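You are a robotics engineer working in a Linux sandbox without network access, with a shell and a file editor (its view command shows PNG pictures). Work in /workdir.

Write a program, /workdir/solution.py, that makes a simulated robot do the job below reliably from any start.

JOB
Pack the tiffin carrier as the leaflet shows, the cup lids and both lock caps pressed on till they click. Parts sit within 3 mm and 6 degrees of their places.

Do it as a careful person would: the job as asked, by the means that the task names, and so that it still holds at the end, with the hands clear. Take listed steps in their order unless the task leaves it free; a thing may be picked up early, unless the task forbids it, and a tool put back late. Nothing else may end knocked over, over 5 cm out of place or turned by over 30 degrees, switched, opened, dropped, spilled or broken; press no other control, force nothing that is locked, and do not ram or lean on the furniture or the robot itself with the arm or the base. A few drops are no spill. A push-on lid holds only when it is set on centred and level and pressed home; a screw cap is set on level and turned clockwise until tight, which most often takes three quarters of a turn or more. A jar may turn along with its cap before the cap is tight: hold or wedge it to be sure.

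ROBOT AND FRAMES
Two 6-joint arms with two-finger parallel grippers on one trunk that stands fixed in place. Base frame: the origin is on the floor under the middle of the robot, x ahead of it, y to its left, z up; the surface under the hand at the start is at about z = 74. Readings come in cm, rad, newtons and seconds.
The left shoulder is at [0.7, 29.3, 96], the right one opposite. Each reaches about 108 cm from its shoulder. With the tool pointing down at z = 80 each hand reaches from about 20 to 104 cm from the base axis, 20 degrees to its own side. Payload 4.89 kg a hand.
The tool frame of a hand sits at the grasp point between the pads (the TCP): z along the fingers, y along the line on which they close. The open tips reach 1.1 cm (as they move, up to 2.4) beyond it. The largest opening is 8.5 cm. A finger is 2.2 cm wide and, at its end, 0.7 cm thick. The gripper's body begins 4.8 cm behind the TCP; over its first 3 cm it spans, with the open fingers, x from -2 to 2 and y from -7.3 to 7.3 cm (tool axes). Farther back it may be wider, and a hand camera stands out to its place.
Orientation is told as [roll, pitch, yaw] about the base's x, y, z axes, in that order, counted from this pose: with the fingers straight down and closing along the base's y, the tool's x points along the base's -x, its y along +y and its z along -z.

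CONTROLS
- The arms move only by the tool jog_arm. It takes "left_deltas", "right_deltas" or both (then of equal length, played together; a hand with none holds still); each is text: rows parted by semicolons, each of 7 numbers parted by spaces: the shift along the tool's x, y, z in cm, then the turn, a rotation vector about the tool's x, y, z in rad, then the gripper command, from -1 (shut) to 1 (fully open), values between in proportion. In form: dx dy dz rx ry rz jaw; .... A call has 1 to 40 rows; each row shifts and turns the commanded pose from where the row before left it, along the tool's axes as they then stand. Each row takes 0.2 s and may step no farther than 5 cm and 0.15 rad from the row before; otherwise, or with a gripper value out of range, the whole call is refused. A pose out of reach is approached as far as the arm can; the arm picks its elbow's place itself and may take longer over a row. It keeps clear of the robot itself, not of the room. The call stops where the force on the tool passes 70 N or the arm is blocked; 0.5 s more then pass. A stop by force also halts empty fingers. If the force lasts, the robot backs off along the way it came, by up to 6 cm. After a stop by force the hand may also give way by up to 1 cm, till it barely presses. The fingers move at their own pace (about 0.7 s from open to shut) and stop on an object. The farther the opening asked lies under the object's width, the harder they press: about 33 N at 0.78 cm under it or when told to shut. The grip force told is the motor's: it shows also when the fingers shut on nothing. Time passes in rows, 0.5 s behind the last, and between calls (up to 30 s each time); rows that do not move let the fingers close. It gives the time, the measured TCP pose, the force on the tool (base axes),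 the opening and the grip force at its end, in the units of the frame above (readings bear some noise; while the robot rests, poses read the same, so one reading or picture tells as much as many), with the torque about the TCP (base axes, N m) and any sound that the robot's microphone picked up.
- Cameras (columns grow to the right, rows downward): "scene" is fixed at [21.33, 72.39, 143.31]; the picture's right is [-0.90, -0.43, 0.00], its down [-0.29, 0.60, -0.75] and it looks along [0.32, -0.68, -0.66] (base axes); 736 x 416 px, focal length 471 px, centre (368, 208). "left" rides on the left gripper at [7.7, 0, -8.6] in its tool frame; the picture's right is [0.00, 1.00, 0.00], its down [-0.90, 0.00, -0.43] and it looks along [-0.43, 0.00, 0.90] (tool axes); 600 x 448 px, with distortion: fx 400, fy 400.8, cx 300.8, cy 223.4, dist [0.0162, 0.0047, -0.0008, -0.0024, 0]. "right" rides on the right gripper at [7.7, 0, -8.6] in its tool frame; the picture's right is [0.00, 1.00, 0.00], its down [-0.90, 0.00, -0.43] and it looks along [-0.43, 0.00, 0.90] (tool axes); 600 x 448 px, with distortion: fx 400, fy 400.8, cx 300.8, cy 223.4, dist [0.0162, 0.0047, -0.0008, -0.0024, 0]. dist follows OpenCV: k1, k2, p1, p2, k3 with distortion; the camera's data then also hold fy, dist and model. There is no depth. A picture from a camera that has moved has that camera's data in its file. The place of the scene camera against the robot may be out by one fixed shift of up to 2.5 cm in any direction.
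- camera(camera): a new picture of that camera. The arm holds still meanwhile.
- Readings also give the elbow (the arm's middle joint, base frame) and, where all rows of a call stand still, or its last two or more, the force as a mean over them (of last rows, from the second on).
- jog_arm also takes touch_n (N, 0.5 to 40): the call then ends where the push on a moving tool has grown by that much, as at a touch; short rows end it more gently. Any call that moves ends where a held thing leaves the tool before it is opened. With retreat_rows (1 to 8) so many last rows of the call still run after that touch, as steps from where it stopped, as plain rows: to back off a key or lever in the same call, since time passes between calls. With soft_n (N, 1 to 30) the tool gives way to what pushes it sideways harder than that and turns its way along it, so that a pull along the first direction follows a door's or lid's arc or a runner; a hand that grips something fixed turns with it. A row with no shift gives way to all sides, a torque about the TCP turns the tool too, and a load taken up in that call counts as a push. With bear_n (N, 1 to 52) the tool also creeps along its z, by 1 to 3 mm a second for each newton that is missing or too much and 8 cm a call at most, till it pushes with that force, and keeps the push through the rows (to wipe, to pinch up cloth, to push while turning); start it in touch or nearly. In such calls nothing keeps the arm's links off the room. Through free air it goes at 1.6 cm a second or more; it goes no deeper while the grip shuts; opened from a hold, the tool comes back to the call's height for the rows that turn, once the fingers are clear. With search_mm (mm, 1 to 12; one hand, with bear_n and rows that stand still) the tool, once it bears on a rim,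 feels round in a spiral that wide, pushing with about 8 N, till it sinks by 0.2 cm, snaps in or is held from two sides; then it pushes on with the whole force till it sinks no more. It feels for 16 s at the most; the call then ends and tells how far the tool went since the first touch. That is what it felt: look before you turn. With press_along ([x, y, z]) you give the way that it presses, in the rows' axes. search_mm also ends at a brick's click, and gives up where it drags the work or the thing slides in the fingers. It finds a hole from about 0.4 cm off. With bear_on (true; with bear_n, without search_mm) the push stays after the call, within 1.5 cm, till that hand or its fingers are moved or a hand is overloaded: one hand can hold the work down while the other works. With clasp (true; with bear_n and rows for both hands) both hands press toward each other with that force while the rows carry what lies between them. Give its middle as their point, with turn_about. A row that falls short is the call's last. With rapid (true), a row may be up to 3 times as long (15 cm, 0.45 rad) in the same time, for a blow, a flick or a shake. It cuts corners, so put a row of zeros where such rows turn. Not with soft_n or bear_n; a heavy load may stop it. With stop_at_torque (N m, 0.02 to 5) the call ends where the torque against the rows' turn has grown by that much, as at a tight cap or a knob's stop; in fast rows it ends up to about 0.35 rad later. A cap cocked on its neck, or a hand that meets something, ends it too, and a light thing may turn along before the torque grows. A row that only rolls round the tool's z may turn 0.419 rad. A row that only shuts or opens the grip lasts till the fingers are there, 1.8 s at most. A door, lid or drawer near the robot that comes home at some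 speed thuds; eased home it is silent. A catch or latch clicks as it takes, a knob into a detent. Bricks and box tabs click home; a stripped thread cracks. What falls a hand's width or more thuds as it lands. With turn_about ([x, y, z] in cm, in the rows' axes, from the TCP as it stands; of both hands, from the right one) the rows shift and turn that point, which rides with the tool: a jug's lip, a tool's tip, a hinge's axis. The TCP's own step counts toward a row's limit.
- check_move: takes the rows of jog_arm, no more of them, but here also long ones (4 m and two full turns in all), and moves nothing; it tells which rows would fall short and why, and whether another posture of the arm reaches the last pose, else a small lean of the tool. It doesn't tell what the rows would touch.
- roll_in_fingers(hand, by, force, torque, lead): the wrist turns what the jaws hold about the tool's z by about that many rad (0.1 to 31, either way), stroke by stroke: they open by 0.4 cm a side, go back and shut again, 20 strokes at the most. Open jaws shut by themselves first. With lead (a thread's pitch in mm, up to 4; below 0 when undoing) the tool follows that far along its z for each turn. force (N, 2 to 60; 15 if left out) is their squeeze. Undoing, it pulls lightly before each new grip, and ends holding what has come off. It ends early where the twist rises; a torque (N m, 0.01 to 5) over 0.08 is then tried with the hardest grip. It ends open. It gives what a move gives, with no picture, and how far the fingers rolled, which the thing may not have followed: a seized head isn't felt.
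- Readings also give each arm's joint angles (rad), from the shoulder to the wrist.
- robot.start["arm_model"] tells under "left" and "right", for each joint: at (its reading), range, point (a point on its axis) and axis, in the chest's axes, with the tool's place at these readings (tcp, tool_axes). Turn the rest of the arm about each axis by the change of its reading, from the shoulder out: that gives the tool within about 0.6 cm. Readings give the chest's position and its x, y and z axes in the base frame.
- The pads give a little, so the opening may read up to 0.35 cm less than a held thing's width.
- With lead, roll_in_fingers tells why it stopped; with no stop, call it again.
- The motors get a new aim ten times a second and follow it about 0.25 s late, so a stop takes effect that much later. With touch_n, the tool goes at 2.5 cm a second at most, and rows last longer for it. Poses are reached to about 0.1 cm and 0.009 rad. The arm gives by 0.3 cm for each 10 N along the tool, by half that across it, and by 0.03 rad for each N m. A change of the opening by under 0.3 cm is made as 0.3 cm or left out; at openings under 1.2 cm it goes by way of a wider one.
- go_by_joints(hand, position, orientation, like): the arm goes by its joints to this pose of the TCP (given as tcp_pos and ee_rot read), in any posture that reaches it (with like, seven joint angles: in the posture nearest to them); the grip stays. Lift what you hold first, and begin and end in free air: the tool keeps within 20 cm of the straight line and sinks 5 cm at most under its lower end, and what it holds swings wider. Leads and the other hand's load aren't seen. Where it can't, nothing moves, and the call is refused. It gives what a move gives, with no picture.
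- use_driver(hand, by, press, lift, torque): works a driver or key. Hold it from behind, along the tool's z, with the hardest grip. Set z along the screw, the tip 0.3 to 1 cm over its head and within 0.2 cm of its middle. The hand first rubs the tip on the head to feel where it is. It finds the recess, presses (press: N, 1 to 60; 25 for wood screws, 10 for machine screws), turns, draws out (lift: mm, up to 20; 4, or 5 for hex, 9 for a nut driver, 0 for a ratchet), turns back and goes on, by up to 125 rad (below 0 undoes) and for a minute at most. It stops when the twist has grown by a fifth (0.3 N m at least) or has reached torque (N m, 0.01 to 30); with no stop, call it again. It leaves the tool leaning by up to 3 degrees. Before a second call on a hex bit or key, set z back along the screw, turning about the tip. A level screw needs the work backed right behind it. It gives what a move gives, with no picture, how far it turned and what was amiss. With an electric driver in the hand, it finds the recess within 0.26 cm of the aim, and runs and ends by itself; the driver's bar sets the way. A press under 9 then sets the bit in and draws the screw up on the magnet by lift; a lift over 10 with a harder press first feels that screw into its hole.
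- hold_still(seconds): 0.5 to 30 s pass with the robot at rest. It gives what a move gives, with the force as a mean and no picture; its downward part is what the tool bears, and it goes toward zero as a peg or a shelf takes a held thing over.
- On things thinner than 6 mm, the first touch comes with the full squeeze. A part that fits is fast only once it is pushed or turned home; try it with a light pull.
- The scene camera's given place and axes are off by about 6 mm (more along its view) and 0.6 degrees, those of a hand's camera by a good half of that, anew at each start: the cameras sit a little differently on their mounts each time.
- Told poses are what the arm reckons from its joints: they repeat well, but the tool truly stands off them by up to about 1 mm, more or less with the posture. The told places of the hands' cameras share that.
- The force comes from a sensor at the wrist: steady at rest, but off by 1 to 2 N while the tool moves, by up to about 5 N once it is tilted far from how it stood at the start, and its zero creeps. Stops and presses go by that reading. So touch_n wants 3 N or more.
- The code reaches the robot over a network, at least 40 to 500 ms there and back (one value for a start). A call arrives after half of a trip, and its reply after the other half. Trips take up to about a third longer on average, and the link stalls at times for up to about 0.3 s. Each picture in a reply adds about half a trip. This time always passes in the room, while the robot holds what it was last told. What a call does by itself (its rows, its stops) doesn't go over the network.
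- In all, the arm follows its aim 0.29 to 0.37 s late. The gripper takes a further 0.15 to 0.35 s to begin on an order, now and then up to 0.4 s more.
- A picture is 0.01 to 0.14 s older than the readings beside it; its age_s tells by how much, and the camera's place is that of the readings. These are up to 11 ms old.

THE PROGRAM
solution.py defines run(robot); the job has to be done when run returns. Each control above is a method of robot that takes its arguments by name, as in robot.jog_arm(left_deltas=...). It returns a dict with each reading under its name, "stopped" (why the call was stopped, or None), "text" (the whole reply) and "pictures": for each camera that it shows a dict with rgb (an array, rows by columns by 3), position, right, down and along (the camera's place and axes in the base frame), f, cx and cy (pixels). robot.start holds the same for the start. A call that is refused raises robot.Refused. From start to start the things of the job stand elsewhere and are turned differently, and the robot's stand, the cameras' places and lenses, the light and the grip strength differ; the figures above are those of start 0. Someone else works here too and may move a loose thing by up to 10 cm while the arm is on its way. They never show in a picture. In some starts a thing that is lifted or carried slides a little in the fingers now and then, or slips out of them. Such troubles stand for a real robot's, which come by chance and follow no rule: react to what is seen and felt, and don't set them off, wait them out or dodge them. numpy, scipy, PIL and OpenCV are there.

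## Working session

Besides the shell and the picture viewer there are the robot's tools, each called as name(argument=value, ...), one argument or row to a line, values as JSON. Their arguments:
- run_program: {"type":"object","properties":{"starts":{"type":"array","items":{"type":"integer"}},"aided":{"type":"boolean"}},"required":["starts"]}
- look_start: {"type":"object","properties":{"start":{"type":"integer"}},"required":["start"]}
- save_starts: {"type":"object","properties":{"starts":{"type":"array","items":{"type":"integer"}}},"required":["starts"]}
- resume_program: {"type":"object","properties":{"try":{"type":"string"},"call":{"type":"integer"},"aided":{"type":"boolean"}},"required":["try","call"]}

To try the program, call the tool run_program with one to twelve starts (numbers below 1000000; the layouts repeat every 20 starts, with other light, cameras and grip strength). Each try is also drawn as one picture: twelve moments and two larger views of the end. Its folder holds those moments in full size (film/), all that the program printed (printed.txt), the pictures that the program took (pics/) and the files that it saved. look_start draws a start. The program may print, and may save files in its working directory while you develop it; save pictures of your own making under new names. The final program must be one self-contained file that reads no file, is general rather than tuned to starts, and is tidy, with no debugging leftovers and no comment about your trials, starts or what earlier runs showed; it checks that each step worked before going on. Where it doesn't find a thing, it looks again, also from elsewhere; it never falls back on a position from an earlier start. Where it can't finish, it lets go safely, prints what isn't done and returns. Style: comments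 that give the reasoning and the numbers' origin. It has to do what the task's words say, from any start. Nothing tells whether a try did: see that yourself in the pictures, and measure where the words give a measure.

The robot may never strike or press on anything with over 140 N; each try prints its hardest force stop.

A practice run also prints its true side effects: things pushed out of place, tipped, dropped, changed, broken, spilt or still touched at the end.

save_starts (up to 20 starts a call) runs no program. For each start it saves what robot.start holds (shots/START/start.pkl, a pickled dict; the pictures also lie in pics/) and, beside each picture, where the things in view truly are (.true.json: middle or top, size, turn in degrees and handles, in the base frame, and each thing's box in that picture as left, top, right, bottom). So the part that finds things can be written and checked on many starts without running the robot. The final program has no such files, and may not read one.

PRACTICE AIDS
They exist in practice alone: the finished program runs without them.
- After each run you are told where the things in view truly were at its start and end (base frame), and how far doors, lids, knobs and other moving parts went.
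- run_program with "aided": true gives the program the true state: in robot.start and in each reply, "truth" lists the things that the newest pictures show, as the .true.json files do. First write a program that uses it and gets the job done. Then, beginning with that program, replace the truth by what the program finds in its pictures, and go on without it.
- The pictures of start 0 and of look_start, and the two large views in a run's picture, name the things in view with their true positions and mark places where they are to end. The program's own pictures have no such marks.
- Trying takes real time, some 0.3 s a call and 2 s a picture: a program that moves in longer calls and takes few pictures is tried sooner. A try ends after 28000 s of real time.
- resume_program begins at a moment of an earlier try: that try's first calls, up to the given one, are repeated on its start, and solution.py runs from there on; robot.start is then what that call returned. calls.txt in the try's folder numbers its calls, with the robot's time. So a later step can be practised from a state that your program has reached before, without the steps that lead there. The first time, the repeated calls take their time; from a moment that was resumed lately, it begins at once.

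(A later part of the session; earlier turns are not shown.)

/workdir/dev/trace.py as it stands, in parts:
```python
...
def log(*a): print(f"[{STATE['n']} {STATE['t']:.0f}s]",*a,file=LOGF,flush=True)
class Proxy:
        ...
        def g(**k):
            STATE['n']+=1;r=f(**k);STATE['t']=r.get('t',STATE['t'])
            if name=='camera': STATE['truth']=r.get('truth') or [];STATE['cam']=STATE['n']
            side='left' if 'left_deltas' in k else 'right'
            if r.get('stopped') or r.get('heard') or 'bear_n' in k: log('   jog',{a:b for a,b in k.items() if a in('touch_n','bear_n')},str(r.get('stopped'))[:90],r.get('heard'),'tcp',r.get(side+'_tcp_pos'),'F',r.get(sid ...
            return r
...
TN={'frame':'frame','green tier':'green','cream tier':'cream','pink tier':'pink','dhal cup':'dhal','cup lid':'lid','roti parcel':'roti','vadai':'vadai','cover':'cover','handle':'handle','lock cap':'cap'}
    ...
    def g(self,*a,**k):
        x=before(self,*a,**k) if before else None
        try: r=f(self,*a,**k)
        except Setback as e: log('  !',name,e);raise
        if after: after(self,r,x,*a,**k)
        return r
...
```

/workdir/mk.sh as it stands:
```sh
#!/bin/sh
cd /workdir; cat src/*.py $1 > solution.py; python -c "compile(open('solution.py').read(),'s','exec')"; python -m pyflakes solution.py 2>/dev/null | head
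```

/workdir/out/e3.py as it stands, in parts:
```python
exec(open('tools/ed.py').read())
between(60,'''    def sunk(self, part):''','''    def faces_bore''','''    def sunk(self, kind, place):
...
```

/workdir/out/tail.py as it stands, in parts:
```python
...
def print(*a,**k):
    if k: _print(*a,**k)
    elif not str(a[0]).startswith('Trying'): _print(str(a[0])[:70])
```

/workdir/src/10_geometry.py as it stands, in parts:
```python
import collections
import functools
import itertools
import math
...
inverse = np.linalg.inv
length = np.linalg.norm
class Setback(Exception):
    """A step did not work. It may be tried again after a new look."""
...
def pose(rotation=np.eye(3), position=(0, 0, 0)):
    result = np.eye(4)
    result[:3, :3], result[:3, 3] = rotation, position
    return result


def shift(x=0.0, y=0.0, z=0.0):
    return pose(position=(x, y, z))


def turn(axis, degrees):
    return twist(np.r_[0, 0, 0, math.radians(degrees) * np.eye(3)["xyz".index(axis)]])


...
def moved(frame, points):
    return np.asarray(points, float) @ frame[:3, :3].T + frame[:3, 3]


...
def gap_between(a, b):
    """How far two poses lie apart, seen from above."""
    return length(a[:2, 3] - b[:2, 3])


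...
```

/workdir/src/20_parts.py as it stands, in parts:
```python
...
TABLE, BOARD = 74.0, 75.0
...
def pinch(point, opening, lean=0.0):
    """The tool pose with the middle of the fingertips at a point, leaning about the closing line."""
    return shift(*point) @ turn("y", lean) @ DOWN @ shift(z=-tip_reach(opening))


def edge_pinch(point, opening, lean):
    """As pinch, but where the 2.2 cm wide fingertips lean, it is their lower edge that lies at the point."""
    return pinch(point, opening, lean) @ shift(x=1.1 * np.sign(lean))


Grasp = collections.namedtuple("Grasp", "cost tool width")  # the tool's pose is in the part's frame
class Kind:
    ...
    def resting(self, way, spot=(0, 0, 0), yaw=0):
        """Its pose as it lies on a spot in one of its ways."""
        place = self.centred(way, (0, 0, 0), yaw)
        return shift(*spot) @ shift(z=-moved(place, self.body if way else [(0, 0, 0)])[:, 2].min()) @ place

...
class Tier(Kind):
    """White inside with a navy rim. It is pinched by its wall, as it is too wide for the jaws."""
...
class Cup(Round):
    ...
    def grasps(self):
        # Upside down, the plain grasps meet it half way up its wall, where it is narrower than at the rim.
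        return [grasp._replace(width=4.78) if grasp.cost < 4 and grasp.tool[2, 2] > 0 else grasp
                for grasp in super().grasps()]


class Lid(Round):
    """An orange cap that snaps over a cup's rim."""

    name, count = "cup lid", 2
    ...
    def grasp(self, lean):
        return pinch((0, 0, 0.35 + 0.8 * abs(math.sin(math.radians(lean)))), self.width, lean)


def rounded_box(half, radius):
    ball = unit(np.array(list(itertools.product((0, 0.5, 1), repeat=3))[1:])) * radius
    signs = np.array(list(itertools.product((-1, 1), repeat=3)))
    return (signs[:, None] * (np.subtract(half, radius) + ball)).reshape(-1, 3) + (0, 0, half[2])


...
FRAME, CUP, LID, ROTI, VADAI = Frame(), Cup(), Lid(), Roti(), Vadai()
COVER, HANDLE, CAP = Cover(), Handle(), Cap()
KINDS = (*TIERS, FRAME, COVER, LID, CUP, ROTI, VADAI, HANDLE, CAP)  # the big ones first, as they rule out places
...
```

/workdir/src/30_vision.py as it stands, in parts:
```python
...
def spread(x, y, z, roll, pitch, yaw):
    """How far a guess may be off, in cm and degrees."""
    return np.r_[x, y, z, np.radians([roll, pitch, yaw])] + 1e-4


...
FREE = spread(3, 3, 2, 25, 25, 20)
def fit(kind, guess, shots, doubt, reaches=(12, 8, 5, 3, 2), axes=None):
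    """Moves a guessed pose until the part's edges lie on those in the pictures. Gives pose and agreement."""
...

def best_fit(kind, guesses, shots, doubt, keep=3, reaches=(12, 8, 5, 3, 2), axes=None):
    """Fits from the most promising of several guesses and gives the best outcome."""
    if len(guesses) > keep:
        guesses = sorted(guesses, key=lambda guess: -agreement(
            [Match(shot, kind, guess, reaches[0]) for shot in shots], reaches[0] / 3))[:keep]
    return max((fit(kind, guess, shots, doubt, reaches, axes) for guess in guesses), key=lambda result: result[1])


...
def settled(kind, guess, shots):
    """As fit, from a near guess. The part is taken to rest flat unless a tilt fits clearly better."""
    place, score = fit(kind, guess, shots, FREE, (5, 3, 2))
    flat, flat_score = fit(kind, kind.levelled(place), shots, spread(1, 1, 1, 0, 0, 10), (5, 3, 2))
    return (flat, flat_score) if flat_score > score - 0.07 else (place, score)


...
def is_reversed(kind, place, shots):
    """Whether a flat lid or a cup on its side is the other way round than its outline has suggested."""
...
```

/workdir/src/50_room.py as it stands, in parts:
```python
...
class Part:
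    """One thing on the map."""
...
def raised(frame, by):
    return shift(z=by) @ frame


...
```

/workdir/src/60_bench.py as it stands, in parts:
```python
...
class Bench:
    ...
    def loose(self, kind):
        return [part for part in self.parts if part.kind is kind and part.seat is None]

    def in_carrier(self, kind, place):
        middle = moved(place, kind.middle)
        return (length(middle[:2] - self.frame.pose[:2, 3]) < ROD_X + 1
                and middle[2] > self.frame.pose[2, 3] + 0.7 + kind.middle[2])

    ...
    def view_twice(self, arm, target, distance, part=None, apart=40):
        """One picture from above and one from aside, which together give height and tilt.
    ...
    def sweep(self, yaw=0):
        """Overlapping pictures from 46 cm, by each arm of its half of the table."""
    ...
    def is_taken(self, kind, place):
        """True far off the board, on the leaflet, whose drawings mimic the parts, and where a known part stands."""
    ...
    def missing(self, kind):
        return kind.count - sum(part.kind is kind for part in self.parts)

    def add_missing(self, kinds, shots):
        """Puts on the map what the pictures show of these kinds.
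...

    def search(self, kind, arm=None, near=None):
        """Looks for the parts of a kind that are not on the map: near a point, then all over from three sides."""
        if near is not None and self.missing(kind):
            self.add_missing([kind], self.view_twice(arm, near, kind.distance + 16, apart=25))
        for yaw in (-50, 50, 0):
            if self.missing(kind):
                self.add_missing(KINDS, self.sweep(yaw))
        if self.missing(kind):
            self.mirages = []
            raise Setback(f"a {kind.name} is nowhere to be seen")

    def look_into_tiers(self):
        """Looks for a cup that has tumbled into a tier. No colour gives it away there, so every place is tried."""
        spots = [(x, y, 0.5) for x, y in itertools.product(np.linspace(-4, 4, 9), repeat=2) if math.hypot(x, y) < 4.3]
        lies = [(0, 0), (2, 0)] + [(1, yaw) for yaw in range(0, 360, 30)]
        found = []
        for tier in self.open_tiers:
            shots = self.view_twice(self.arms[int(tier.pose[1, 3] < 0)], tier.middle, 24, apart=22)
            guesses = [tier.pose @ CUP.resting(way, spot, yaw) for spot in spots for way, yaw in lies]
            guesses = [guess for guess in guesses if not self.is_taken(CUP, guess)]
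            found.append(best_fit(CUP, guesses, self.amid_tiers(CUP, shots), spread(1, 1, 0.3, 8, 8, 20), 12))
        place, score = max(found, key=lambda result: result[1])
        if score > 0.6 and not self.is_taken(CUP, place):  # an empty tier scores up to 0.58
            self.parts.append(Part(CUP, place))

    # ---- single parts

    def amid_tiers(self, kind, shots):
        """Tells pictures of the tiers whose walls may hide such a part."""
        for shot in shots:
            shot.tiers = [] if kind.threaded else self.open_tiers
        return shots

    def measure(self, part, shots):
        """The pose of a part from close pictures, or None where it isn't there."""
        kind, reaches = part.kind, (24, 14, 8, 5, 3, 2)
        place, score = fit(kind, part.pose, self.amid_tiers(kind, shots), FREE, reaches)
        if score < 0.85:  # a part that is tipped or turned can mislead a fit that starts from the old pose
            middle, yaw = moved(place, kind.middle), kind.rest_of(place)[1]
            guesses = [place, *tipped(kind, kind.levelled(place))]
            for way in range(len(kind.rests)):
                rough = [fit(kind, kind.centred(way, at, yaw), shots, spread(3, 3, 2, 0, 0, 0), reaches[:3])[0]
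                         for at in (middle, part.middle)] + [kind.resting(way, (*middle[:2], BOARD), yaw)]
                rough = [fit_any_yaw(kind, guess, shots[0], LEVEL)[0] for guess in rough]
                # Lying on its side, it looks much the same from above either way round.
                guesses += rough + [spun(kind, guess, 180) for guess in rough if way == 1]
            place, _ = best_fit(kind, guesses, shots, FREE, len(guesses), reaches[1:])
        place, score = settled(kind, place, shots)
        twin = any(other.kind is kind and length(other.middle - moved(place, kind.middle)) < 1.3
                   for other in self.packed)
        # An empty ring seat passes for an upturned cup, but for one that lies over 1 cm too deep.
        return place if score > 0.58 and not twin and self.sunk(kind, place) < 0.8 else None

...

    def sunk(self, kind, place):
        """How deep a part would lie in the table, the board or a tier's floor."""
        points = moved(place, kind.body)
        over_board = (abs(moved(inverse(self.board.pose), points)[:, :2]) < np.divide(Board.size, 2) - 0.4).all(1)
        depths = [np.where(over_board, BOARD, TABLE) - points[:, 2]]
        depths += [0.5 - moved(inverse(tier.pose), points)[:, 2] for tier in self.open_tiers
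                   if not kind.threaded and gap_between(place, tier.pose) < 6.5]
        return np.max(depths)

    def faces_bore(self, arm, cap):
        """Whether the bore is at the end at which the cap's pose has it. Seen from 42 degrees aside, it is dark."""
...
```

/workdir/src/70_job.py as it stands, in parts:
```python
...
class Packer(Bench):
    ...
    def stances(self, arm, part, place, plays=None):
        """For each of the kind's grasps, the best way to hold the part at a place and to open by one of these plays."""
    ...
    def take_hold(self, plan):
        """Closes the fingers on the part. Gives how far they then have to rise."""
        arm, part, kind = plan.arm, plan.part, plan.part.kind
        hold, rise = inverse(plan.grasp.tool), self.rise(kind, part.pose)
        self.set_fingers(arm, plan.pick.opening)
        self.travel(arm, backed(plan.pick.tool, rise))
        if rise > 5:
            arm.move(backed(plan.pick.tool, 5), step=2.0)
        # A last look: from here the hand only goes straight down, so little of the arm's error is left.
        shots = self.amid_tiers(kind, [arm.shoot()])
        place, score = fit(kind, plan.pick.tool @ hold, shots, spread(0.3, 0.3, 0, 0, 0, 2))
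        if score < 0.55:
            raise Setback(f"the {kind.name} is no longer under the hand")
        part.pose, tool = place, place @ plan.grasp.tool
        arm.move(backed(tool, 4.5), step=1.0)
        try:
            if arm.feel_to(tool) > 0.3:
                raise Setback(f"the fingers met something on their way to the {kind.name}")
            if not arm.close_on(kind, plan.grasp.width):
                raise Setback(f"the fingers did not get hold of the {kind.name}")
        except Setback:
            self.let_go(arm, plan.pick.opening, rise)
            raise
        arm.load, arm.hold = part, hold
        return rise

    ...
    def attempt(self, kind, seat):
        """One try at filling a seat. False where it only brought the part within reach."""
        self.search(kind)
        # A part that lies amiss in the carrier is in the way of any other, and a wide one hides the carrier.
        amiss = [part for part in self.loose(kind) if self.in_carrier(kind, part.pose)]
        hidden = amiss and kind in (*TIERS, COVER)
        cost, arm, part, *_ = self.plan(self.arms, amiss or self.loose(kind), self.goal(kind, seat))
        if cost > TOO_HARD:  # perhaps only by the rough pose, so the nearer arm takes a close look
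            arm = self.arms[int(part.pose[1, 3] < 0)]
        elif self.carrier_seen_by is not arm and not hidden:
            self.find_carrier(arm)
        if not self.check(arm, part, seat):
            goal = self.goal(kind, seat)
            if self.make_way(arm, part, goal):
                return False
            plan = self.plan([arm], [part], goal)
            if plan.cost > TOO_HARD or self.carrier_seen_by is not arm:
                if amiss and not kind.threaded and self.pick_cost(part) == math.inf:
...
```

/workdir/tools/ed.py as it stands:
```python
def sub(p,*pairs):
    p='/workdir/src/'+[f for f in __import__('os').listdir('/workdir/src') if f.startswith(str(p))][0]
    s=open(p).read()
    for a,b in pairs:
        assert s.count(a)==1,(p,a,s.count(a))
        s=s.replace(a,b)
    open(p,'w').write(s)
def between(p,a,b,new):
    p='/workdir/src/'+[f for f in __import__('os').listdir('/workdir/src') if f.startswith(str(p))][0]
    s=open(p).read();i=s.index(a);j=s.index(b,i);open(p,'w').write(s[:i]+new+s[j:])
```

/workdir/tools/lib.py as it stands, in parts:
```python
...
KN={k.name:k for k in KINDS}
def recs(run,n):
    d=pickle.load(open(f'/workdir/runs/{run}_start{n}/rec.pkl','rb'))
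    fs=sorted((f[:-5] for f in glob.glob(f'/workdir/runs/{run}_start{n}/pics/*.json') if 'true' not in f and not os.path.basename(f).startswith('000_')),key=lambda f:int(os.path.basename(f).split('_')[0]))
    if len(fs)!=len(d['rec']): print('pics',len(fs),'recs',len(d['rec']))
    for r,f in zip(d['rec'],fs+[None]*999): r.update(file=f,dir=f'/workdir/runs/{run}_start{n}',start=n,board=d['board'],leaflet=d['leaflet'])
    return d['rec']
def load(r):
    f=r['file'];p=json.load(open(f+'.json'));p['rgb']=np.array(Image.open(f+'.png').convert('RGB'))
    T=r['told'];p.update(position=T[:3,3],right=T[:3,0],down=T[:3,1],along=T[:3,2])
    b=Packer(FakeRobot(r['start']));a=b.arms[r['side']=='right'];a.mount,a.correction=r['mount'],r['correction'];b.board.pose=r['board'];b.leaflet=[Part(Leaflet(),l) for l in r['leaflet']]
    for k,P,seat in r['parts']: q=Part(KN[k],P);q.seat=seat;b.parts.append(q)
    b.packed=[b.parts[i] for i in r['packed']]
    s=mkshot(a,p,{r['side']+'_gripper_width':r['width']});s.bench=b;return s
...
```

View /workdir/out/m1.png

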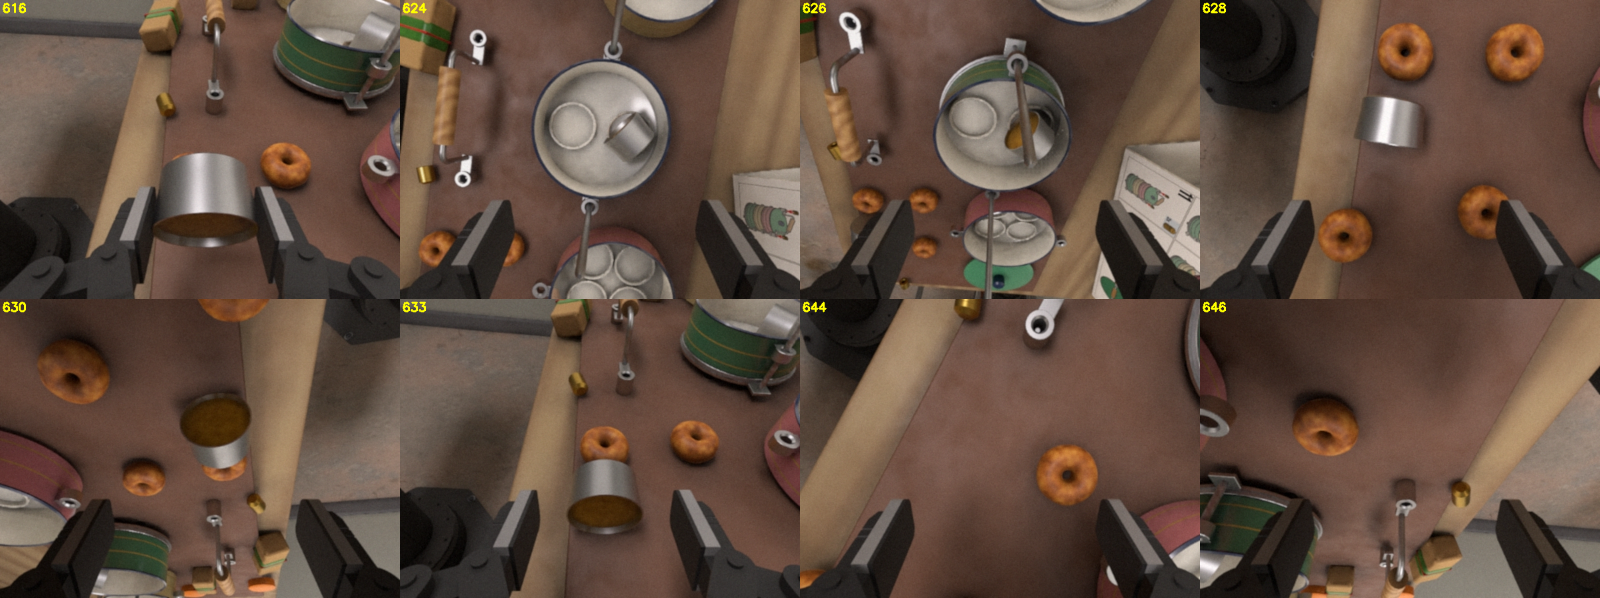

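```bash
cd /workdir; export OMP_NUM_THREADS=1; cat > out/e4.py <<'EOF'
exec(open('tools/ed.py').read())
sub(20,('''        # Upside down, the plain grasps meet it half way up its wall, where it is narrower than at the rim.
        return [grasp._replace(width=4.78) if grasp.cost < 4 and grasp.tool[2, 2] > 0 else grasp
                for grasp in super().grasps()]
''','''        # Upside down, the plain grasps meet it half way up its wall, where it is narrower than at the rim.
        found = [grasp._replace(width=4.78) if grasp.cost < 4 and grasp.tool[2, 2] > 0 else grasp
                 for grasp in super().grasps()]
        # On its side in a tier, it leaves the fingers room only at its two ends.
        by_ends = shift(z=1.5) @ turn("y", -90) @ turn("z", 90)
        return found + [Grasp(6 + abs(lean) / 12, by_ends @ turn("z", flip) @ pinch((0, 0, 0.7), 3.0, lean), 3.0)
                        for flip in (0, 180) for lean in Tier.leans]
'''),
('''        return pinch((0, 0, 0.35 + 0.8 * abs(math.sin(math.radians(lean)))), self.width, lean)
''','''        return pinch((0, 0, 0.35 + 0.8 * abs(math.sin(math.radians(lean)))), self.width, lean)

    def grasps(self):
        # Upside down against a tier's wall, it can only be pinched by its skirt.
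        return super().grasps() + [Grasp(9 + abs(lean) / 12, inverse(self.resting(2)) @ shift(y=2.73) @ turn("z", flip)
                                         @ edge_pinch((0, 0, 0.65), 0.4, lean), 0.4)
                                   for flip in (0, 180) for lean in (0, 12, -12)]
'''))
sub(30,('''def best_fit(kind, guesses, shots, doubt, keep=3, reaches=(12, 8, 5, 3, 2), axes=None):
    """Fits from the most promising of several guesses and gives the best outcome."""
''','''def best_fit(kind, guesses, shots, doubt, keep=3, reaches=(12, 8, 5, 3, 2), axes=None, is_possible=lambda *_: True):
    """Fits from the most promising of several guesses and gives the best outcome."""
'''),
('''    return max((fit(kind, guess, shots, doubt, reaches, axes) for guess in guesses), key=lambda result: result[1])
''','''    fits = (fit(kind, guess, shots, doubt, reaches, axes) for guess in guesses)
    return max(((place, score * is_possible(kind, place)) for place, score in fits), key=lambda result: result[1])
'''))
between(60,'''    def search(self, kind, arm=None, near=None):''','''    # ---- single parts''','''    def search(self, kind, arm=None, near=None):
        """Looks for the parts of a kind that are not on the map: near a point, then all over from three sides."""
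        if near is not None:
            self.add_confirmed(kind, self.view_twice(arm, near, kind.distance + 16, apart=25))
        for yaw in (-50, 50, 0):
            if self.missing(kind) and kind is CUP and kind in self.strays:
                self.look_into_tiers(yaw)
            if self.missing(kind):
                self.add_confirmed(kind, self.sweep(yaw))
        if self.missing(kind):
            self.mirages = []
            raise Setback(f"a {kind.name} is nowhere to be seen")

    def confirm(self, part):
        """Keeps a find on the map only if a close look bears it out."""
        if not self.look_at(self.nearer_arm(part), part):
            self.parts.remove(part)
            self.mirages.append(part)

    def add_confirmed(self, kind, shots):
        """As add_missing. Far pictures are easily misread, so each find is looked at, up to three in turn."""
        for _ in range(3):
            known = len(self.parts)
            self.add_missing([kind], shots)
            if len(self.parts) == known:
                return
            for part in self.parts[known:]:
                self.confirm(part)

    def look_into_tiers(self, yaw):
        """Looks for a cup that has tumbled into a tier. No colour gives it away there, so every place is tried."""
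        spots = [(x, y, 0.7) for x, y in itertools.product(range(-4, 5), repeat=2) if math.hypot(x, y) < 4.3]
        lies = [(0, 0), (2, 0)] + [(1, angle) for angle in range(0, 360, 30)]
        for tier in sorted(self.open_tiers, key=lambda tier: tier.seat is None):
            if self.missing(CUP):
                shots = self.amid_tiers(CUP, self.view_twice(self.nearer_arm(tier), tier.middle, 24, apart=22))
                guesses = [tier.pose @ turn("z", yaw) @ CUP.resting(way, spot, angle)
                           for spot in spots for way, angle in lies]
                place, score = best_fit(CUP, [guess for guess in guesses if not self.is_taken(CUP, guess)], shots,
                                        spread(1, 1, 0.3, 8, 8, 20), 20, is_possible=self.can_rest)
                if score > 0.55:
                    self.parts.append(Part(CUP, place))
                    self.confirm(self.parts[-1])

''')
between(60,'''            place, _ = best_fit(kind, guesses, shots, FREE, len(guesses), reaches[1:])''','''    def sunk(self''','''            place, _ = best_fit(kind, guesses, shots, FREE, len(guesses), reaches[1:], is_possible=self.can_rest)
        place, score = settled(kind, place, shots)
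        return place if score > 0.58 and self.can_rest(kind, place) else None

    def look_at(self, arm, part):
        """Brings a loose part's pose up to date. Gives the pictures, or None where the part is not there."""
        kind = part.kind
        for farther in (0, 4):
            shots = self.view_twice(arm, part.middle, kind.distance + farther, part)
            place = self.measure(part, shots)
            if place is not None:
                break
        else:
            return None
        part.pose = place
        if kind in (CUP, LID) and is_reversed(kind, place, shots):
            part.pose = settled(kind, place @ kind.resting(2), shots)[0]
        if kind is CAP and not self.faces_bore(arm, part):  # its outline hardly tells its ends apart
            part.pose = settled(CAP, place @ turn("z", 180), shots)[0]
        part.pose = raised(part.pose, np.clip(self.sunk(kind, part.pose), 0, 0.3))  # a camera may err by 3 mm in depth
        return shots

    def find(self, arm, part):
        """As look_at. A part that is gone is searched for, and the step has to begin anew."""
        kind, shots = part.kind, self.look_at(arm, part)
        if shots is None:
            self.parts.remove(part)
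            self.strays[kind] = part.middle[2] - kind.middle[2] if self.in_carrier(kind, part.pose) else BOARD
            self.search(kind, arm, part.middle)
            raise Setback(f"the {kind.name} was not where it was expected")
        return shots

    def can_rest(self, kind, place):
        """False for a pose in the floor, in a packed twin or in the air, as where a ring seat mimics a cup."""
        sunk, middle = self.sunk(kind, place), moved(place, kind.middle)
        if sunk > 0.8 or any(part.kind is kind and length(part.middle - middle) < 1.3 for part in self.packed):
            return False
        others = np.vstack([part.shell for part in self.parts + self.pins if part.kind is not kind or part.seat is not None])
        return sunk > -1.2 or KDTree(others).query(moved(place, kind.shell))[0].min() < 1.5

''')
sub(60,('''    def in_carrier(self, kind, place):''','''    def nearer_arm(self, part):
        return self.arms[int(part.pose[1, 3] < 0)]

    def in_carrier(self, kind, place):'''))
sub(70,("            arm = self.arms[int(part.pose[1, 3] < 0)]\n","            arm = self.nearer_arm(part)\n"))
EOF
python out/e4.py; ./mk.sh dev/trace.py; cat > tools/z7.py <<'EOF'
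exec(open('/workdir/tools/lib.py').read())
R=recs('044',320)
for r in R:
    if r['where'][-1]=='take_hold' and r['n']>320:
        s=load(r);b=s.bench;q=b.loose(CUP)[0];b.amid_tiers(CUP,[s]);print(r['n'],'%.2f'%fit(CUP,q.pose,[s],spread(.3,.3,0,0,0,2))[1],end='; ')
# the last looks that failed in natural runs
import re
for d in sorted(glob.glob('/workdir/runs/0[234]*_start*/log.txt')):
    if '/044' in d: continue
    for l in open(d):
        if '! pick' in l and 'no longer under' in l:
            run,n=d.split('/')[-2].split('_start');R=recs(run,int(n));r=[r for r in R if r['n']==int(l[1:].split()[0])][0];s=load(r);b=s.bench
            k=[k for k in KINDS if k.name in l][0];q=min(b.loose(k),key=lambda p:length(p.middle-s.tool[:3,3]))
            e=[length(q.middle-t['centre']) for t in r['truth'] if TN[k.name] in t['name']]
            print(run,n,k.name,'%.2f'%fit(k,q.pose,[s],spread(.3,.3,0,0,0,2))[1],'off %.1f'%min(e+[99]),end=' | ')
EOF
python tools/z7.py 2>&1 | tail -5
```

```text
335 0.49; 344 0.45; 354 0.53; 363 0.48; 373 0.53; 392 0.74; 411 0.87; 434 0.97; 476 0.59; 496 0.79; 515 0.83; 023 0 cup lid 0.48 off 0.1 | 023 0 cup lid 0.49 off 0.6 | 023 0 cup lid 0.55 off 0.5 | 023 0 cup lid 0.35 off 1.0 | 023 1 roti parcel 0.35 off 0.1 | 023 6 cup lid 0.35 off 0.7 | 023 6 cup lid 0.33 off 0.7 | 023 6 cup lid 0.35 off 0.7 | 023 6 cup lid 0.30 off 0.7 | 023 6 cup lid 0.35 off 0.7 | 023 9 roti parcel 0.55 off 0.1 | 023 9 roti parcel 0.50 off 0.1 | 023 9 roti parcel 0.53 off 0.0 | 032 201 dhal cup 0.16 off 36.9 | 032 203 dhal cup 0.05 off 5.2 | 033 211 dhal cup 0.06 off 5.2 | 033 218 handle 0.45 off 1.8 | 034 220 cream tier 0.06 off 5.7 | 034 224 roti parcel 0.04 off 6.1 | 035 233 green tier 0.02 off 3.2 | 041 261 cream tier 0.02 off 7.9 | 041 264 cream tier 0.12 off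 5.9 | 041 268 cup lid 0.00 off 8.9 | 042 277 roti parcel 0.04 off 7.2 | 042 291 pink tier 0.09 off 7.0 | 042 294 cup lid 0.00 off 8.1 | 
```

```bash
cd /workdir; export OMP_NUM_THREADS=1; cat > out/e5.py <<'EOF'
exec(open('tools/ed.py').read())
sub(30,("axes=None, is_possible=lambda *_: True):","axes=None, possible=lambda place: True):"),
("score * is_possible(kind, place))","score * possible(place))"))
between(60,'''    def confirm(self, part):''','''    # ---- single parts''','''    def confirm(self, part):
        """Keeps a find on the map only if a close look bears it out."""
        with contextlib.suppress(Setback):  # it may be out of reach, too
            if self.look_at(self.nearer_arm(part), part):
                return
        self.parts.remove(part)
        self.mirages.append(part)

    def add_confirmed(self, kind, shots):
        """As add_missing. A stray may lie any way and is easily mistaken, so up to three finds are looked at."""
        for _ in range(3):
            known = len(self.parts)
            self.add_missing([kind], shots)
            if len(self.parts) == known or kind not in self.strays:
                return
            for part in self.parts[known:]:
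                self.confirm(part)

    def look_into_tiers(self, yaw):
        """Looks for a cup that has tumbled into a tier. No colour gives it away there, so every place is tried."""
        spots = [(x, y, 0.7) for x, y in itertools.product(range(-4, 5), repeat=2) if math.hypot(x, y) < 4.3]
        lies = [(0, 0), (2, 0)] + [(1, angle) for angle in range(0, 360, 30)]
        for tier in sorted(self.open_tiers, key=lambda tier: tier.seat is None):
            shots = self.amid_tiers(CUP, self.view_twice(self.nearer_arm(tier), tier.middle, 24, apart=22))
            guesses = [tier.pose @ turn("z", yaw) @ CUP.resting(way, at, angle) for at in spots for way, angle in lies]
            cup = Part(CUP, None)
            cup.pose, score = best_fit(CUP, [guess for guess in guesses if not self.is_taken(CUP, guess)], shots,
                                       spread(1, 1, 0.3, 8, 8, 20), 20, possible=functools.partial(self.can_rest, cup))
            if score > 0.55:
                self.parts.append(cup)
                self.confirm(cup)
            if not self.missing(CUP):
                return

''')
between(60,'''    def can_rest(self''','''    def sunk(self''','''    def can_rest(self, part, place):
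        """False for a pose in the floor, in a packed twin or in the air, as where a ring seat mimics a cup."""
        kind = part.kind
        sunk, middle = self.sunk(kind, place), moved(place, kind.middle)
        if sunk > 0.8 or any(other.kind is kind and length(other.middle - middle) < 1.3 for other in self.packed):
            return False
        others = np.vstack([other.shell for other in self.parts + self.pins if other is not part])
        return sunk > -1.2 or KDTree(others).query(moved(place, kind.shell))[0].min() < 1.5

''')
sub(60,('''            place, _ = best_fit(kind, guesses, shots, FREE, len(guesses), reaches[1:], is_possible=self.can_rest)
''','''            place, _ = best_fit(kind, guesses, shots, FREE, len(guesses), reaches[1:],
                                possible=functools.partial(self.can_rest, part))
'''),("self.can_rest(kind, place) else None","self.can_rest(part, place) else None"))
sub('00',("import collections\n","import collections\nimport contextlib\n"))
sub(70,('''        if score < 0.55:
            raise Setback(f"the {kind.name} is no longer''','''        if score < (0.35 if kind is CUP else 0.55):  # a cup that is grey on grey gives 0.45, one that is gone 0.15
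            raise Setback(f"the {kind.name} is no longer'''))
EOF
python out/e5.py; ./mk.sh dev/trace.py; cat > tools/z8.py <<'EOF'
# can the tumbled cups and lids of run 044 be picked now?
exec(open('/workdir/tools/lib.py').read())
import re
for n in(305,320,321,323,324,326):
    R=recs('044',n);by={r['n']:r for r in R};done=set()
    for l in open(f'/workdir/runs/044_start{n}/log.txt'):
        m=re.match(r'\[(\d+) .*measure (dhal cup|cup lid) \[(.*?)\] sc [\d.]+ tilt (\d+)',l)
        if not m or int(m[4])<60: continue
        i=R.index(by[int(m[1])]) if False else [r['n'] for r in R].index(int(m[1]));k=KN[m[2]];mid=np.array(m[3].split(),float);key=(m[2],int(m[4])//30)
        if key in done or i+1>=len(R): continue
        b=load(R[i+1]).bench
        if not b.loose(k): continue
        q=min(b.loose(k),key=lambda p:length(p.middle-mid))
        if length(q.middle-mid)>.5 or not any(gap_between(q.pose,t.pose)<6.5 for t in b.open_tiers): continue
        done.add(key);c=sorted((round(g.cost+s.cost,1),g.width) for a in b.arms for g,s in zip(k.grasps(),b.stances(a,q,q.pose)))
        print(n,m[1],k.name,'tilt',m[4],c[:2],flush=True)
EOF
timeout 500 python tools/z8.py
```

```text
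320 331 dhal cup tilt 180 [(np.float64(0.7), 4.78), (np.float64(1.0), 4.78)]
321 225 dhal cup tilt 85 [(inf, 3.0), (inf, 3.0)]
321 327 dhal cup tilt 90 [(np.float64(7.2), 3.0), (np.float64(7.6), 3.0)]
323 302 dhal cup tilt 85 [(np.float64(7.8), 3.0), (np.float64(7.9), 3.0)]
324 178 dhal cup tilt 85 [(np.float64(8.6), 5.0), (np.float64(14.5), 5.0)]
324 341 cup lid tilt 180 [(np.float64(9.6), 0.4), (np.float64(9.6), 0.4)]
326 169 dhal cup tilt 166 [(inf, 3.0), (inf, 3.0)]
326 278 dhal cup tilt 180 [(np.float64(2.7), 4.78), (np.float64(2.7), 4.78)]
326 383 dhal cup tilt 88 [(inf, 3.0), (inf, 3.0)]Traceback (most recent call last):
  File "/workdir/out/e5.py", line 53, in <module>
    sub('00',("import collections\n","import collections\nimport contextlib\n"))
    ~~~^^^^^^^^^^^^^^^^^^^^^^^^^^^^^^^^^^^^^^^^^^^^^^^^^^^^^^^^^^^^^^^^^^^^^^^^^
  File "<string>", line 5, in sub
AssertionError: ('/workdir/src/00_head.py', 'import collections\n', 0)
```

```bash
cd /workdir; export OMP_NUM_THREADS=1; cat > out/e6.py <<'EOF'
exec(open('tools/ed.py').read())
sub(10,("import collections\n","import collections\nimport contextlib\n"))
sub(70,('''        if score < 0.55:
            raise Setback(f"the {kind.name} is no longer''','''        if score < (0.35 if kind is CUP else 0.55):  # a cup that is grey on grey gives 0.45, one that is gone 0.15
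            raise Setback(f"the {kind.name} is no longer'''))
EOF
python out/e6.py; sed -i 's/wrap(Packer,.look_into_tiers.,None,lambda s,r,x: /wrap(Packer,"look_into_tiers",None,lambda s,r,x,y: /' dev/intier.py; cat > tools/z9.py <<'EOF'
# regression: replay all measures of some runs with the present code
exec(open('/workdir/tools/lib.py').read())
import re
tot=0
for d in sorted(glob.glob('/workdir/runs/043_start*'))[int(sys.argv[1])::2]:
    run,n=os.path.basename(d).split('_start');R=recs(run,int(n));by={r['n']:i for i,r in enumerate(R)}
    for l in open(d+'/log.txt'):
        m=re.match(r'\[(\d+) .*measure ([a-z ]+) \[(.*?)\] sc ([\d.]+)',l)
        if not m: continue
        i=by[int(m[1])];shots=[load(R[i-1]),load(R[i])];b=shots[1].bench;mid=np.array(m[3].split(),float);k=KN[m[2]]
        q=min(b.loose(k),key=lambda p:length(p.middle-mid));p=b.measure(q,shots);tot+=1
        if p is None or length(moved(p,k.middle)-mid)>.06: print(n,m[1],m[2],mid,None if p is None else moved(p,k.middle),flush=True)
print(tot,'measures')
EOF
(timeout 560 python tools/z9.py 0 > out/a.txt 2>&1 & timeout 560 python tools/z9.py 1 > out/b.txt 2>&1; wait); cat out/a.txt out/b.txt | tail -20
```

```text
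208 measures
240 measures
```

```bash
cd /workdir; tail -qn1 runs/044_start*/log.txt | tr '\n' ' '; tail -qn1 runs/043_start*/log.txt | tr '\n' ' '; (cat dev/trace.py; echo "KS=('dhal cup','cup lid');LAST='cream tier'"; cat dev/intier.py) > out/tail.py; ./mk.sh out/tail.py
```

```text
[748 2059s] real 2395 [527 1819s] real 2476 [564 1792s] real 1987 [184 829s] real 1230 [445 1485s] real 1742 [398 1553s] real 3289 [405 1326s] real 1603 [973 2157s] real 2666 [663 1643s] real 2360 [708 2023s] real 2799 [724 1871s] real 2715 [651 1588s] real 2313 [697 1916s] real 2610 [636 1676s] real 2398 [685 2002s] real 2789 [700 1817s] real 2571 [696 1795s] real 2543 [663 1617s] real 2361 [738 1928s] real 2720 [667 1743s] real 2482 
```

run_program(
  starts=[305,320,321,323,324,327],
  aided=true,
)

```text
start 305: the program ran to its end; ended at 1115 s after 244 calls; force stops 0; side effects: none; picture: runs/045_start305/film.png
truly, at the start (base frame, cm): tiffin frame middle [70.0, 3.5, 84.4], turned -89.0 degrees; green tiffin tier middle [78.1, 45.7, 77.6], turned -85.0 degrees; cream tiffin tier middle [73.6, 22.1, 77.6], turned 1.0 degrees; pink tiffin tier middle [74.5, -14.9, 77.6], turned 1.0 degrees; dhal cup middle [48.2, 43.5, 76.3], turned -5.0 degrees; dhal cup middle [51.7, 21.1, 76.5], turned 141.0 degrees; roti parcel middle [48.8, 11.2, 76.3], turned 83.0 degrees; roti parcel middle [60.9, 23.1, 76.6], turned -92.0 degrees; vadai fritter middle [53.1, -14.1, 76.1], turned -162.0 degrees; vadai fritter middle [61.1, -12.7, 76.1], turned -89.0 degrees; vadai fritter middle [61.4, -25.0, 76.1], turned -73.0 degrees; tiffin cover middle [75.9, -32.2, 76.6], turned -89.0 degrees; tiffin handle middle [55.0, 3.1, 78.8], turned -89.0 degrees; orange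 cup lid middle [65.5, 34.6, 75.8], turned 93.0 degrees; orange cup lid middle [49.8, 31.6, 75.8], turned -168.0 degrees; brass lock cap middle [50.3, -5.4, 75.8], turned 71.0 degrees
truly, at the end (base frame, cm): tiffin frame middle [70.0, 3.5, 84.4], turned -89.0 degrees; green tiffin tier middle [70.1, 3.6, 78.9], turned 91.0 degrees; cream tiffin tier middle [73.6, 22.1, 77.6], turned 1.0 degrees; pink tiffin tier middle [74.5, -14.9, 77.6], turned 1.0 degrees; dhal cup middle [73.4, 3.7, 78.3], turned -67.0 degrees; dhal cup middle [70.6, 25.4, 77.8], turned 30.0 degrees; roti parcel middle [48.8, 11.2, 76.3], turned 83.0 degrees; roti parcel middle [60.9, 23.1, 76.6], turned -92.0 degrees; vadai fritter middle [53.1, -14.1, 76.1], turned -162.0 degrees; vadai fritter middle [50.9, -28.8, 76.1], turned 103.0 degrees; vadai fritter middle [61.1, -12.7, 76.1], turned -89.0 degrees; vadai fritter middle [61.4, -25.0, 76.1], turned -73.0 degrees; tiffin cover middle [75.9, -32.2, 76.6], turned -89.0 degrees; tiffin handle middle [55.0, 3.1, 78.8], turned -89.0 degrees; orange cup lid middle [65.5, 34.6, 75.8], turned 93.0 degrees; orange cup lid middle [49.8, 31.6, 75.8], turned -168.0 degrees
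Giving up: the dhal cup could not be packed. Not packed: 1 dhal cup, 2

start 320: the program ran to its end; ended at 3644 s after 1154 calls; force stops 0; side effects: none; picture: runs/045_start320/film.png
truly, at the start (base frame, cm): tiffin frame middle [69.5, -9.5, 84.4], turned -90.0 degrees; green tiffin tier middle [75.8, 35.0, 77.6], turned -22.0 degrees; cream tiffin tier middle [73.5, 9.0, 77.6], turned 0.0 degrees; pink tiffin tier middle [73.5, -28.0, 77.6], turned 0.0 degrees; dhal cup middle [60.5, 30.0, 76.5], turned -90.0 degrees; dhal cup middle [60.5, 21.5, 76.5], turned -90.0 degrees; roti parcel middle [57.5, 7.3, 76.6], turned 105.0 degrees; roti parcel middle [58.1, 43.8, 75.6], turned -123.0 degrees; vadai fritter middle [47.4, -25.7, 75.1], turned -90.0 degrees; vadai fritter middle [48.3, -41.0, 75.6], turned 12.0 degrees; vadai fritter middle [54.8, -25.1, 76.1], turned 36.0 degrees; vadai fritter middle [56.0, -40.7, 76.1], turned 155.0 degrees; tiffin cover middle [74.5, -45.3, 76.6], turned -90.0 degrees; tiffin handle middle [54.5, -9.5, 78.8], turned -90.0 degrees; orange cup lid middle [53.3, 30.0, 75.8], turned -90.0 degrees; orange cup lid middle [53.3, 21.0, 75.8], turned -90.0 degrees
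truly, at the end (base frame, cm): tiffin frame middle [69.5, -9.5, 84.4], turned -90.0 degrees; green tiffin tier middle [69.5, -9.3, 78.9], turned -90.0 degrees; cream tiffin tier middle [73.5, 9.2, 77.6], turned 0.0 degrees; pink tiffin tier middle [73.5, -28.0, 77.6], turned 0.0 degrees; dhal cup middle [66.1, -9.3, 78.3], turned -119.0 degrees; roti parcel middle [57.5, 7.3, 76.6], turned 105.0 degrees; roti parcel middle [58.1, 43.8, 75.6], turned -123.0 degrees; vadai fritter middle [47.4, -25.7, 75.1], turned -90.0 degrees; vadai fritter middle [48.3, -41.0, 75.6], turned 12.0 degrees; vadai fritter middle [54.8, -25.1, 76.1], turned 36.0 degrees; vadai fritter middle [56.0, -40.7, 76.1], turned 155.0 degrees; tiffin cover middle [74.5, -45.3, 76.6], turned -90.0 degrees; tiffin handle middle [54.5, -9.5, 78.8], turned -90.0 degrees; orange cup lid middle [72.9, -9.3, 79.6], turned -141.0 degrees; orange cup lid middle [66.1, -9.3, 79.6], turned 20.0 degrees; brass lock cap middle [63.9, -43.3, 75.8], turned 128.0 degrees
Giving up: (test ends). Not packed: 1 cream tier, 2 roti parcel, 1 pin

start 321: the program ran to its end; ended at 1735 s after 516 calls; force stops 0; side effects: tf cup lid1 is still touched; picture: runs/045_start321/film.png
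truly, at the start (base frame, cm): tiffin frame middle [69.5, -4.5, 84.4], turned -90.0 degrees; green tiffin tier middle [80.8, 37.7, 77.6], turned -51.0 degrees; cream tiffin tier middle [72.2, 15.2, 77.6], turned 96.0 degrees; pink tiffin tier middle [73.5, -23.0, 77.6], turned 0.0 degrees; dhal cup middle [57.7, 38.9, 76.5], turned -170.0 degrees; dhal cup middle [52.8, 10.5, 76.5], turned 168.0 degrees; roti parcel middle [52.3, 21.7, 76.6], turned -180.0 degrees; roti parcel middle [60.7, 14.0, 76.6], turned -90.0 degrees; vadai fritter middle [56.3, -45.7, 76.1], turned -61.0 degrees; vadai fritter middle [58.7, -30.0, 76.1], turned -88.0 degrees; vadai fritter middle [60.2, -20.5, 76.1], turned -90.0 degrees; vadai fritter middle [82.5, -11.3, 76.1], turned -109.0 degrees; tiffin cover middle [74.5, -40.3, 76.6], turned -90.0 degrees; tiffin handle middle [54.5, -4.5, 78.8], turned -90.0 degrees; orange cup lid middle [49.3, 38.2, 75.4], turned -41.0 degrees; orange cup lid middle [52.9, 28.6, 75.8], turned 84.0 degrees
truly, at the end (base frame, cm): tiffin frame middle [69.5, -4.5, 84.4], turned -90.0 degrees; green tiffin tier middle [69.5, -4.4, 78.9], turned -91.0 degrees; cream tiffin tier middle [72.2, 15.2, 77.6], turned 96.0 degrees; pink tiffin tier middle [73.5, -23.0, 77.6], turned 0.0 degrees; dhal cup middle [72.8, -4.5, 78.3], turned 174.0 degrees; dhal cup middle [66.3, -4.4, 78.3], turned 179.0 degrees; roti parcel middle [52.3, 21.7, 76.6], turned -180.0 degrees; roti parcel middle [60.7, 14.0, 76.6], turned -90.0 degrees; vadai fritter middle [56.3, -45.7, 76.1], turned -61.0 degrees; vadai fritter middle [58.7, -30.0, 76.1], turned -88.0 degrees; vadai fritter middle [60.2, -20.5, 76.1], turned -90.0 degrees; vadai fritter middle [82.5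, -11.3, 76.1], turned -109.0 degrees; tiffin cover middle [74.5, -40.3, 76.6], turned -90.0 degrees; tiffin handle middle [54.5, -4.5, 78.8], turned -90.0 degrees; orange cup lid middle [72.8, -4.5, 79.6], turned -7.0 degrees; orange cup lid middle [56.1, 21.5, 81.1], turned -44.0 degrees
Giving up: the cup lid could not be packed. Not packed: 1 cup lid, 1 c
Not parked: the left arm was stopped: it fell short.

start 323: the program ran to its end; ended at 2378 s after 712 calls; force stops 0; side effects: none; picture: runs/045_start323/film.png
truly, at the start (base frame, cm): tiffin frame middle [82.7, -12.4, 84.4], turned -10.0 degrees; green tiffin tier middle [83.5, 26.0, 77.6], turned 0.0 degrees; cream tiffin tier middle [83.5, 9.0, 77.6], turned 0.0 degrees; pink tiffin tier middle [84.8, -29.7, 77.6], turned 178.0 degrees; dhal cup middle [79.8, 40.8, 75.5], turned -54.0 degrees; dhal cup middle [70.5, 21.5, 76.5], turned -90.0 degrees; roti parcel middle [60.0, 10.8, 76.6], turned -54.0 degrees; roti parcel middle [69.8, 7.4, 76.6], turned 79.0 degrees; vadai fritter middle [62.1, -43.9, 76.1], turned -31.0 degrees; vadai fritter middle [61.5, -51.5, 76.1], turned 105.0 degrees; vadai fritter middle [70.2, -25.5, 76.1], turned -90.0 degrees; vadai fritter middle [73.4, -41.5, 76.1], turned -154.0 degrees; tiffin cover middle [84.5, -45.3, 76.6], turned -90.0 degrees; tiffin handle middle [64.5, -9.5, 78.8], turned -90.0 degrees; orange cup lid middle [63.3, 30.0, 75.8], turned -90.0 degrees; orange cup lid middle [63.3, 21.0, 75.8], turned -90.0 degrees
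truly, at the end (base frame, cm): tiffin frame middle [82.7, -12.3, 84.4], turned -11.0 degrees; green tiffin tier middle [82.7, -12.4, 78.9], turned -11.0 degrees; cream tiffin tier middle [83.5, 9.0, 77.6], turned 0.0 degrees; pink tiffin tier middle [84.8, -29.7, 77.6], turned 178.0 degrees; roti parcel middle [60.0, 10.8, 76.6], turned -54.0 degrees; roti parcel middle [69.8, 7.4, 76.6], turned 79.0 degrees; vadai fritter middle [62.1, -43.9, 76.1], turned -31.0 degrees; vadai fritter middle [61.5, -51.5, 76.1], turned 105.0 degrees; vadai fritter middle [70.2, -25.5, 76.1], turned -90.0 degrees; vadai fritter middle [73.4, -41.5, 76.1], turned -154.0 degrees; tiffin cover middle [84.5, -45.3, 76.6], turned -90.0 degrees; tiffin handle middle [64.5, -9.5, 78.8], turned -90.0 degrees; orange cup lid middle [82.0, -15.7, 79.6], turned -153.0 degrees; orange cup lid middle [83.3, -9.1, 79.6], turned -106.0 degrees; brass lock cap middle [74.9, -52.2, 75.8], turned 113.0 degrees; brass lock cap middle [70.4, -50.3, 75.8], turned -10.0 degrees
Giving up: (test ends). Not packed: 1 cream tier, 2 roti parcel, 1 pin

start 324: the program ran to its end; ended at 1592 s after 509 calls; force stops 0; side effects: none; picture: runs/045_start324/film.png
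truly, at the start (base frame, cm): tiffin frame middle [77.5, -6.1, 84.4], turned -10.0 degrees; green tiffin tier middle [86.5, 33.4, 77.6], turned 140.0 degrees; cream tiffin tier middle [83.5, 14.0, 77.6], turned 0.0 degrees; pink tiffin tier middle [83.5, -23.0, 77.6], turned 0.0 degrees; dhal cup middle [70.5, 35.0, 76.5], turned -90.0 degrees; dhal cup middle [69.9, 47.1, 75.5], turned 106.0 degrees; roti parcel middle [64.0, 17.1, 76.6], turned 83.0 degrees; roti parcel middle [70.7, 14.0, 76.6], turned -90.0 degrees; vadai fritter middle [58.5, -2.0, 75.7], turned -136.0 degrees; vadai fritter middle [57.4, -40.2, 75.1], turned 92.0 degrees; vadai fritter middle [60.5, -20.7, 76.1], turned -113.0 degrees; vadai fritter middle [58.4, -30.2, 75.7], turned -71.0 degrees; tiffin cover middle [84.5, -40.3, 76.6], turned -90.0 degrees; tiffin handle middle [64.5, -4.5, 78.8], turned -90.0 degrees; orange cup lid middle [58.5, 34.4, 75.5], turned 177.0 degrees; orange cup lid middle [68.5, 27.9, 75.8], turned 176.0 degrees
truly, at the end (base frame, cm): tiffin frame middle [77.5, -6.1, 84.4], turned -10.0 degrees; green tiffin tier middle [77.6, -6.2, 78.9], turned 170.0 degrees; cream tiffin tier middle [83.5, 14.0, 77.6], turned 0.0 degrees; pink tiffin tier middle [83.5, -23.0, 77.6], turned 0.0 degrees; roti parcel middle [64.0, 17.1, 76.6], turned 83.0 degrees; roti parcel middle [70.7, 14.0, 76.6], turned -90.0 degrees; vadai fritter middle [58.5, -2.0, 75.7], turned -136.0 degrees; vadai fritter middle [57.4, -40.2, 75.1], turned 92.0 degrees; vadai fritter middle [60.5, -20.7, 76.1], turned -113.0 degrees; vadai fritter middle [58.4, -30.2, 75.7], turned -71.0 degrees; tiffin cover middle [84.5, -40.3, 76.6], turned -90.0 degrees; tiffin handle middle [64.5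, -4.5, 78.8], turned -90.0 degrees; orange cup lid middle [77.1, -9.4, 79.6], turned -51.0 degrees; orange cup lid middle [78.2, -3.0, 79.6], turned -144.0 degrees; brass lock cap middle [74.9, -36.8, 75.8], turned 153.0 degrees; brass lock cap middle [72.1, -45.8, 75.8], turned -54.0 degrees
Giving up: (test ends). Not packed: 1 cream tier, 2 roti parcel, 1 pin

start 327: the program ran to its end; ended at 2172 s after 587 calls; force stops 0; side effects: none; picture: runs/045_start327/film.png
truly, at the start (base frame, cm): tiffin frame middle [75.1, -3.8, 84.4], turned -89.0 degrees; green tiffin tier middle [78.4, 31.7, 77.6], turned 1.0 degrees; cream tiffin tier middle [82.2, 16.0, 77.6], turned -3.0 degrees; pink tiffin tier middle [79.4, -22.3, 77.6], turned 1.0 degrees; dhal cup middle [65.3, 35.5, 76.5], turned -89.0 degrees; dhal cup middle [65.5, 27.0, 76.5], turned -89.0 degrees; roti parcel middle [55.7, 15.7, 76.6], turned 36.0 degrees; roti parcel middle [66.8, 16.8, 76.6], turned -138.0 degrees; vadai fritter middle [53.6, -1.6, 75.6], turned -64.0 degrees; vadai fritter middle [56.5, -32.6, 76.1], turned -84.0 degrees; vadai fritter middle [59.0, -24.2, 76.1], turned 171.0 degrees; vadai fritter middle [66.2, -27.5, 76.1], turned -89.0 degrees; tiffin cover middle [80.7, -39.5, 76.6], turned -89.0 degrees; tiffin handle middle [60.1, -4.1, 78.8], turned -89.0 degrees; orange cup lid middle [56.3, 41.0, 75.4], turned 161.0 degrees; orange cup lid middle [54.8, 25.9, 75.8], turned -66.0 degrees
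truly, at the end (base frame, cm): tiffin frame middle [75.0, -3.8, 84.4], turned -89.0 degrees; green tiffin tier middle [75.0, -3.8, 78.9], turned 91.0 degrees; cream tiffin tier middle [82.2, 16.0, 77.6], turned -3.0 degrees; pink tiffin tier middle [79.4, -22.3, 77.6], turned 1.0 degrees; dhal cup middle [64.6, -18.2, 76.5], turned 123.0 degrees; dhal cup middle [78.4, -3.8, 78.3], turned -87.0 degrees; roti parcel middle [55.7, 15.7, 76.6], turned 36.0 degrees; roti parcel middle [66.8, 16.8, 76.6], turned -138.0 degrees; vadai fritter middle [53.6, -1.6, 75.6], turned -64.0 degrees; vadai fritter middle [56.5, -32.6, 76.1], turned -84.0 degrees; vadai fritter middle [59.0, -24.2, 76.1], turned 171.0 degrees; vadai fritter middle [66.2, -27.5, 76.1], turned -89.0 degrees; tiffin cover middle [80.7, -39.5, 76.6], turned -89.0 degrees; tiffin handle middle [60.1, -4.1, 78.8], turned -89.0 degrees; orange cup lid middle [56.3, 41.0, 75.4], turned 161.0 degrees; orange cup lid middle [54.8, 25.9, 75.8], turned -66.0 degrees
Giving up: the dhal cup could not be packed. Not packed: 1 dhal cup, 2
```

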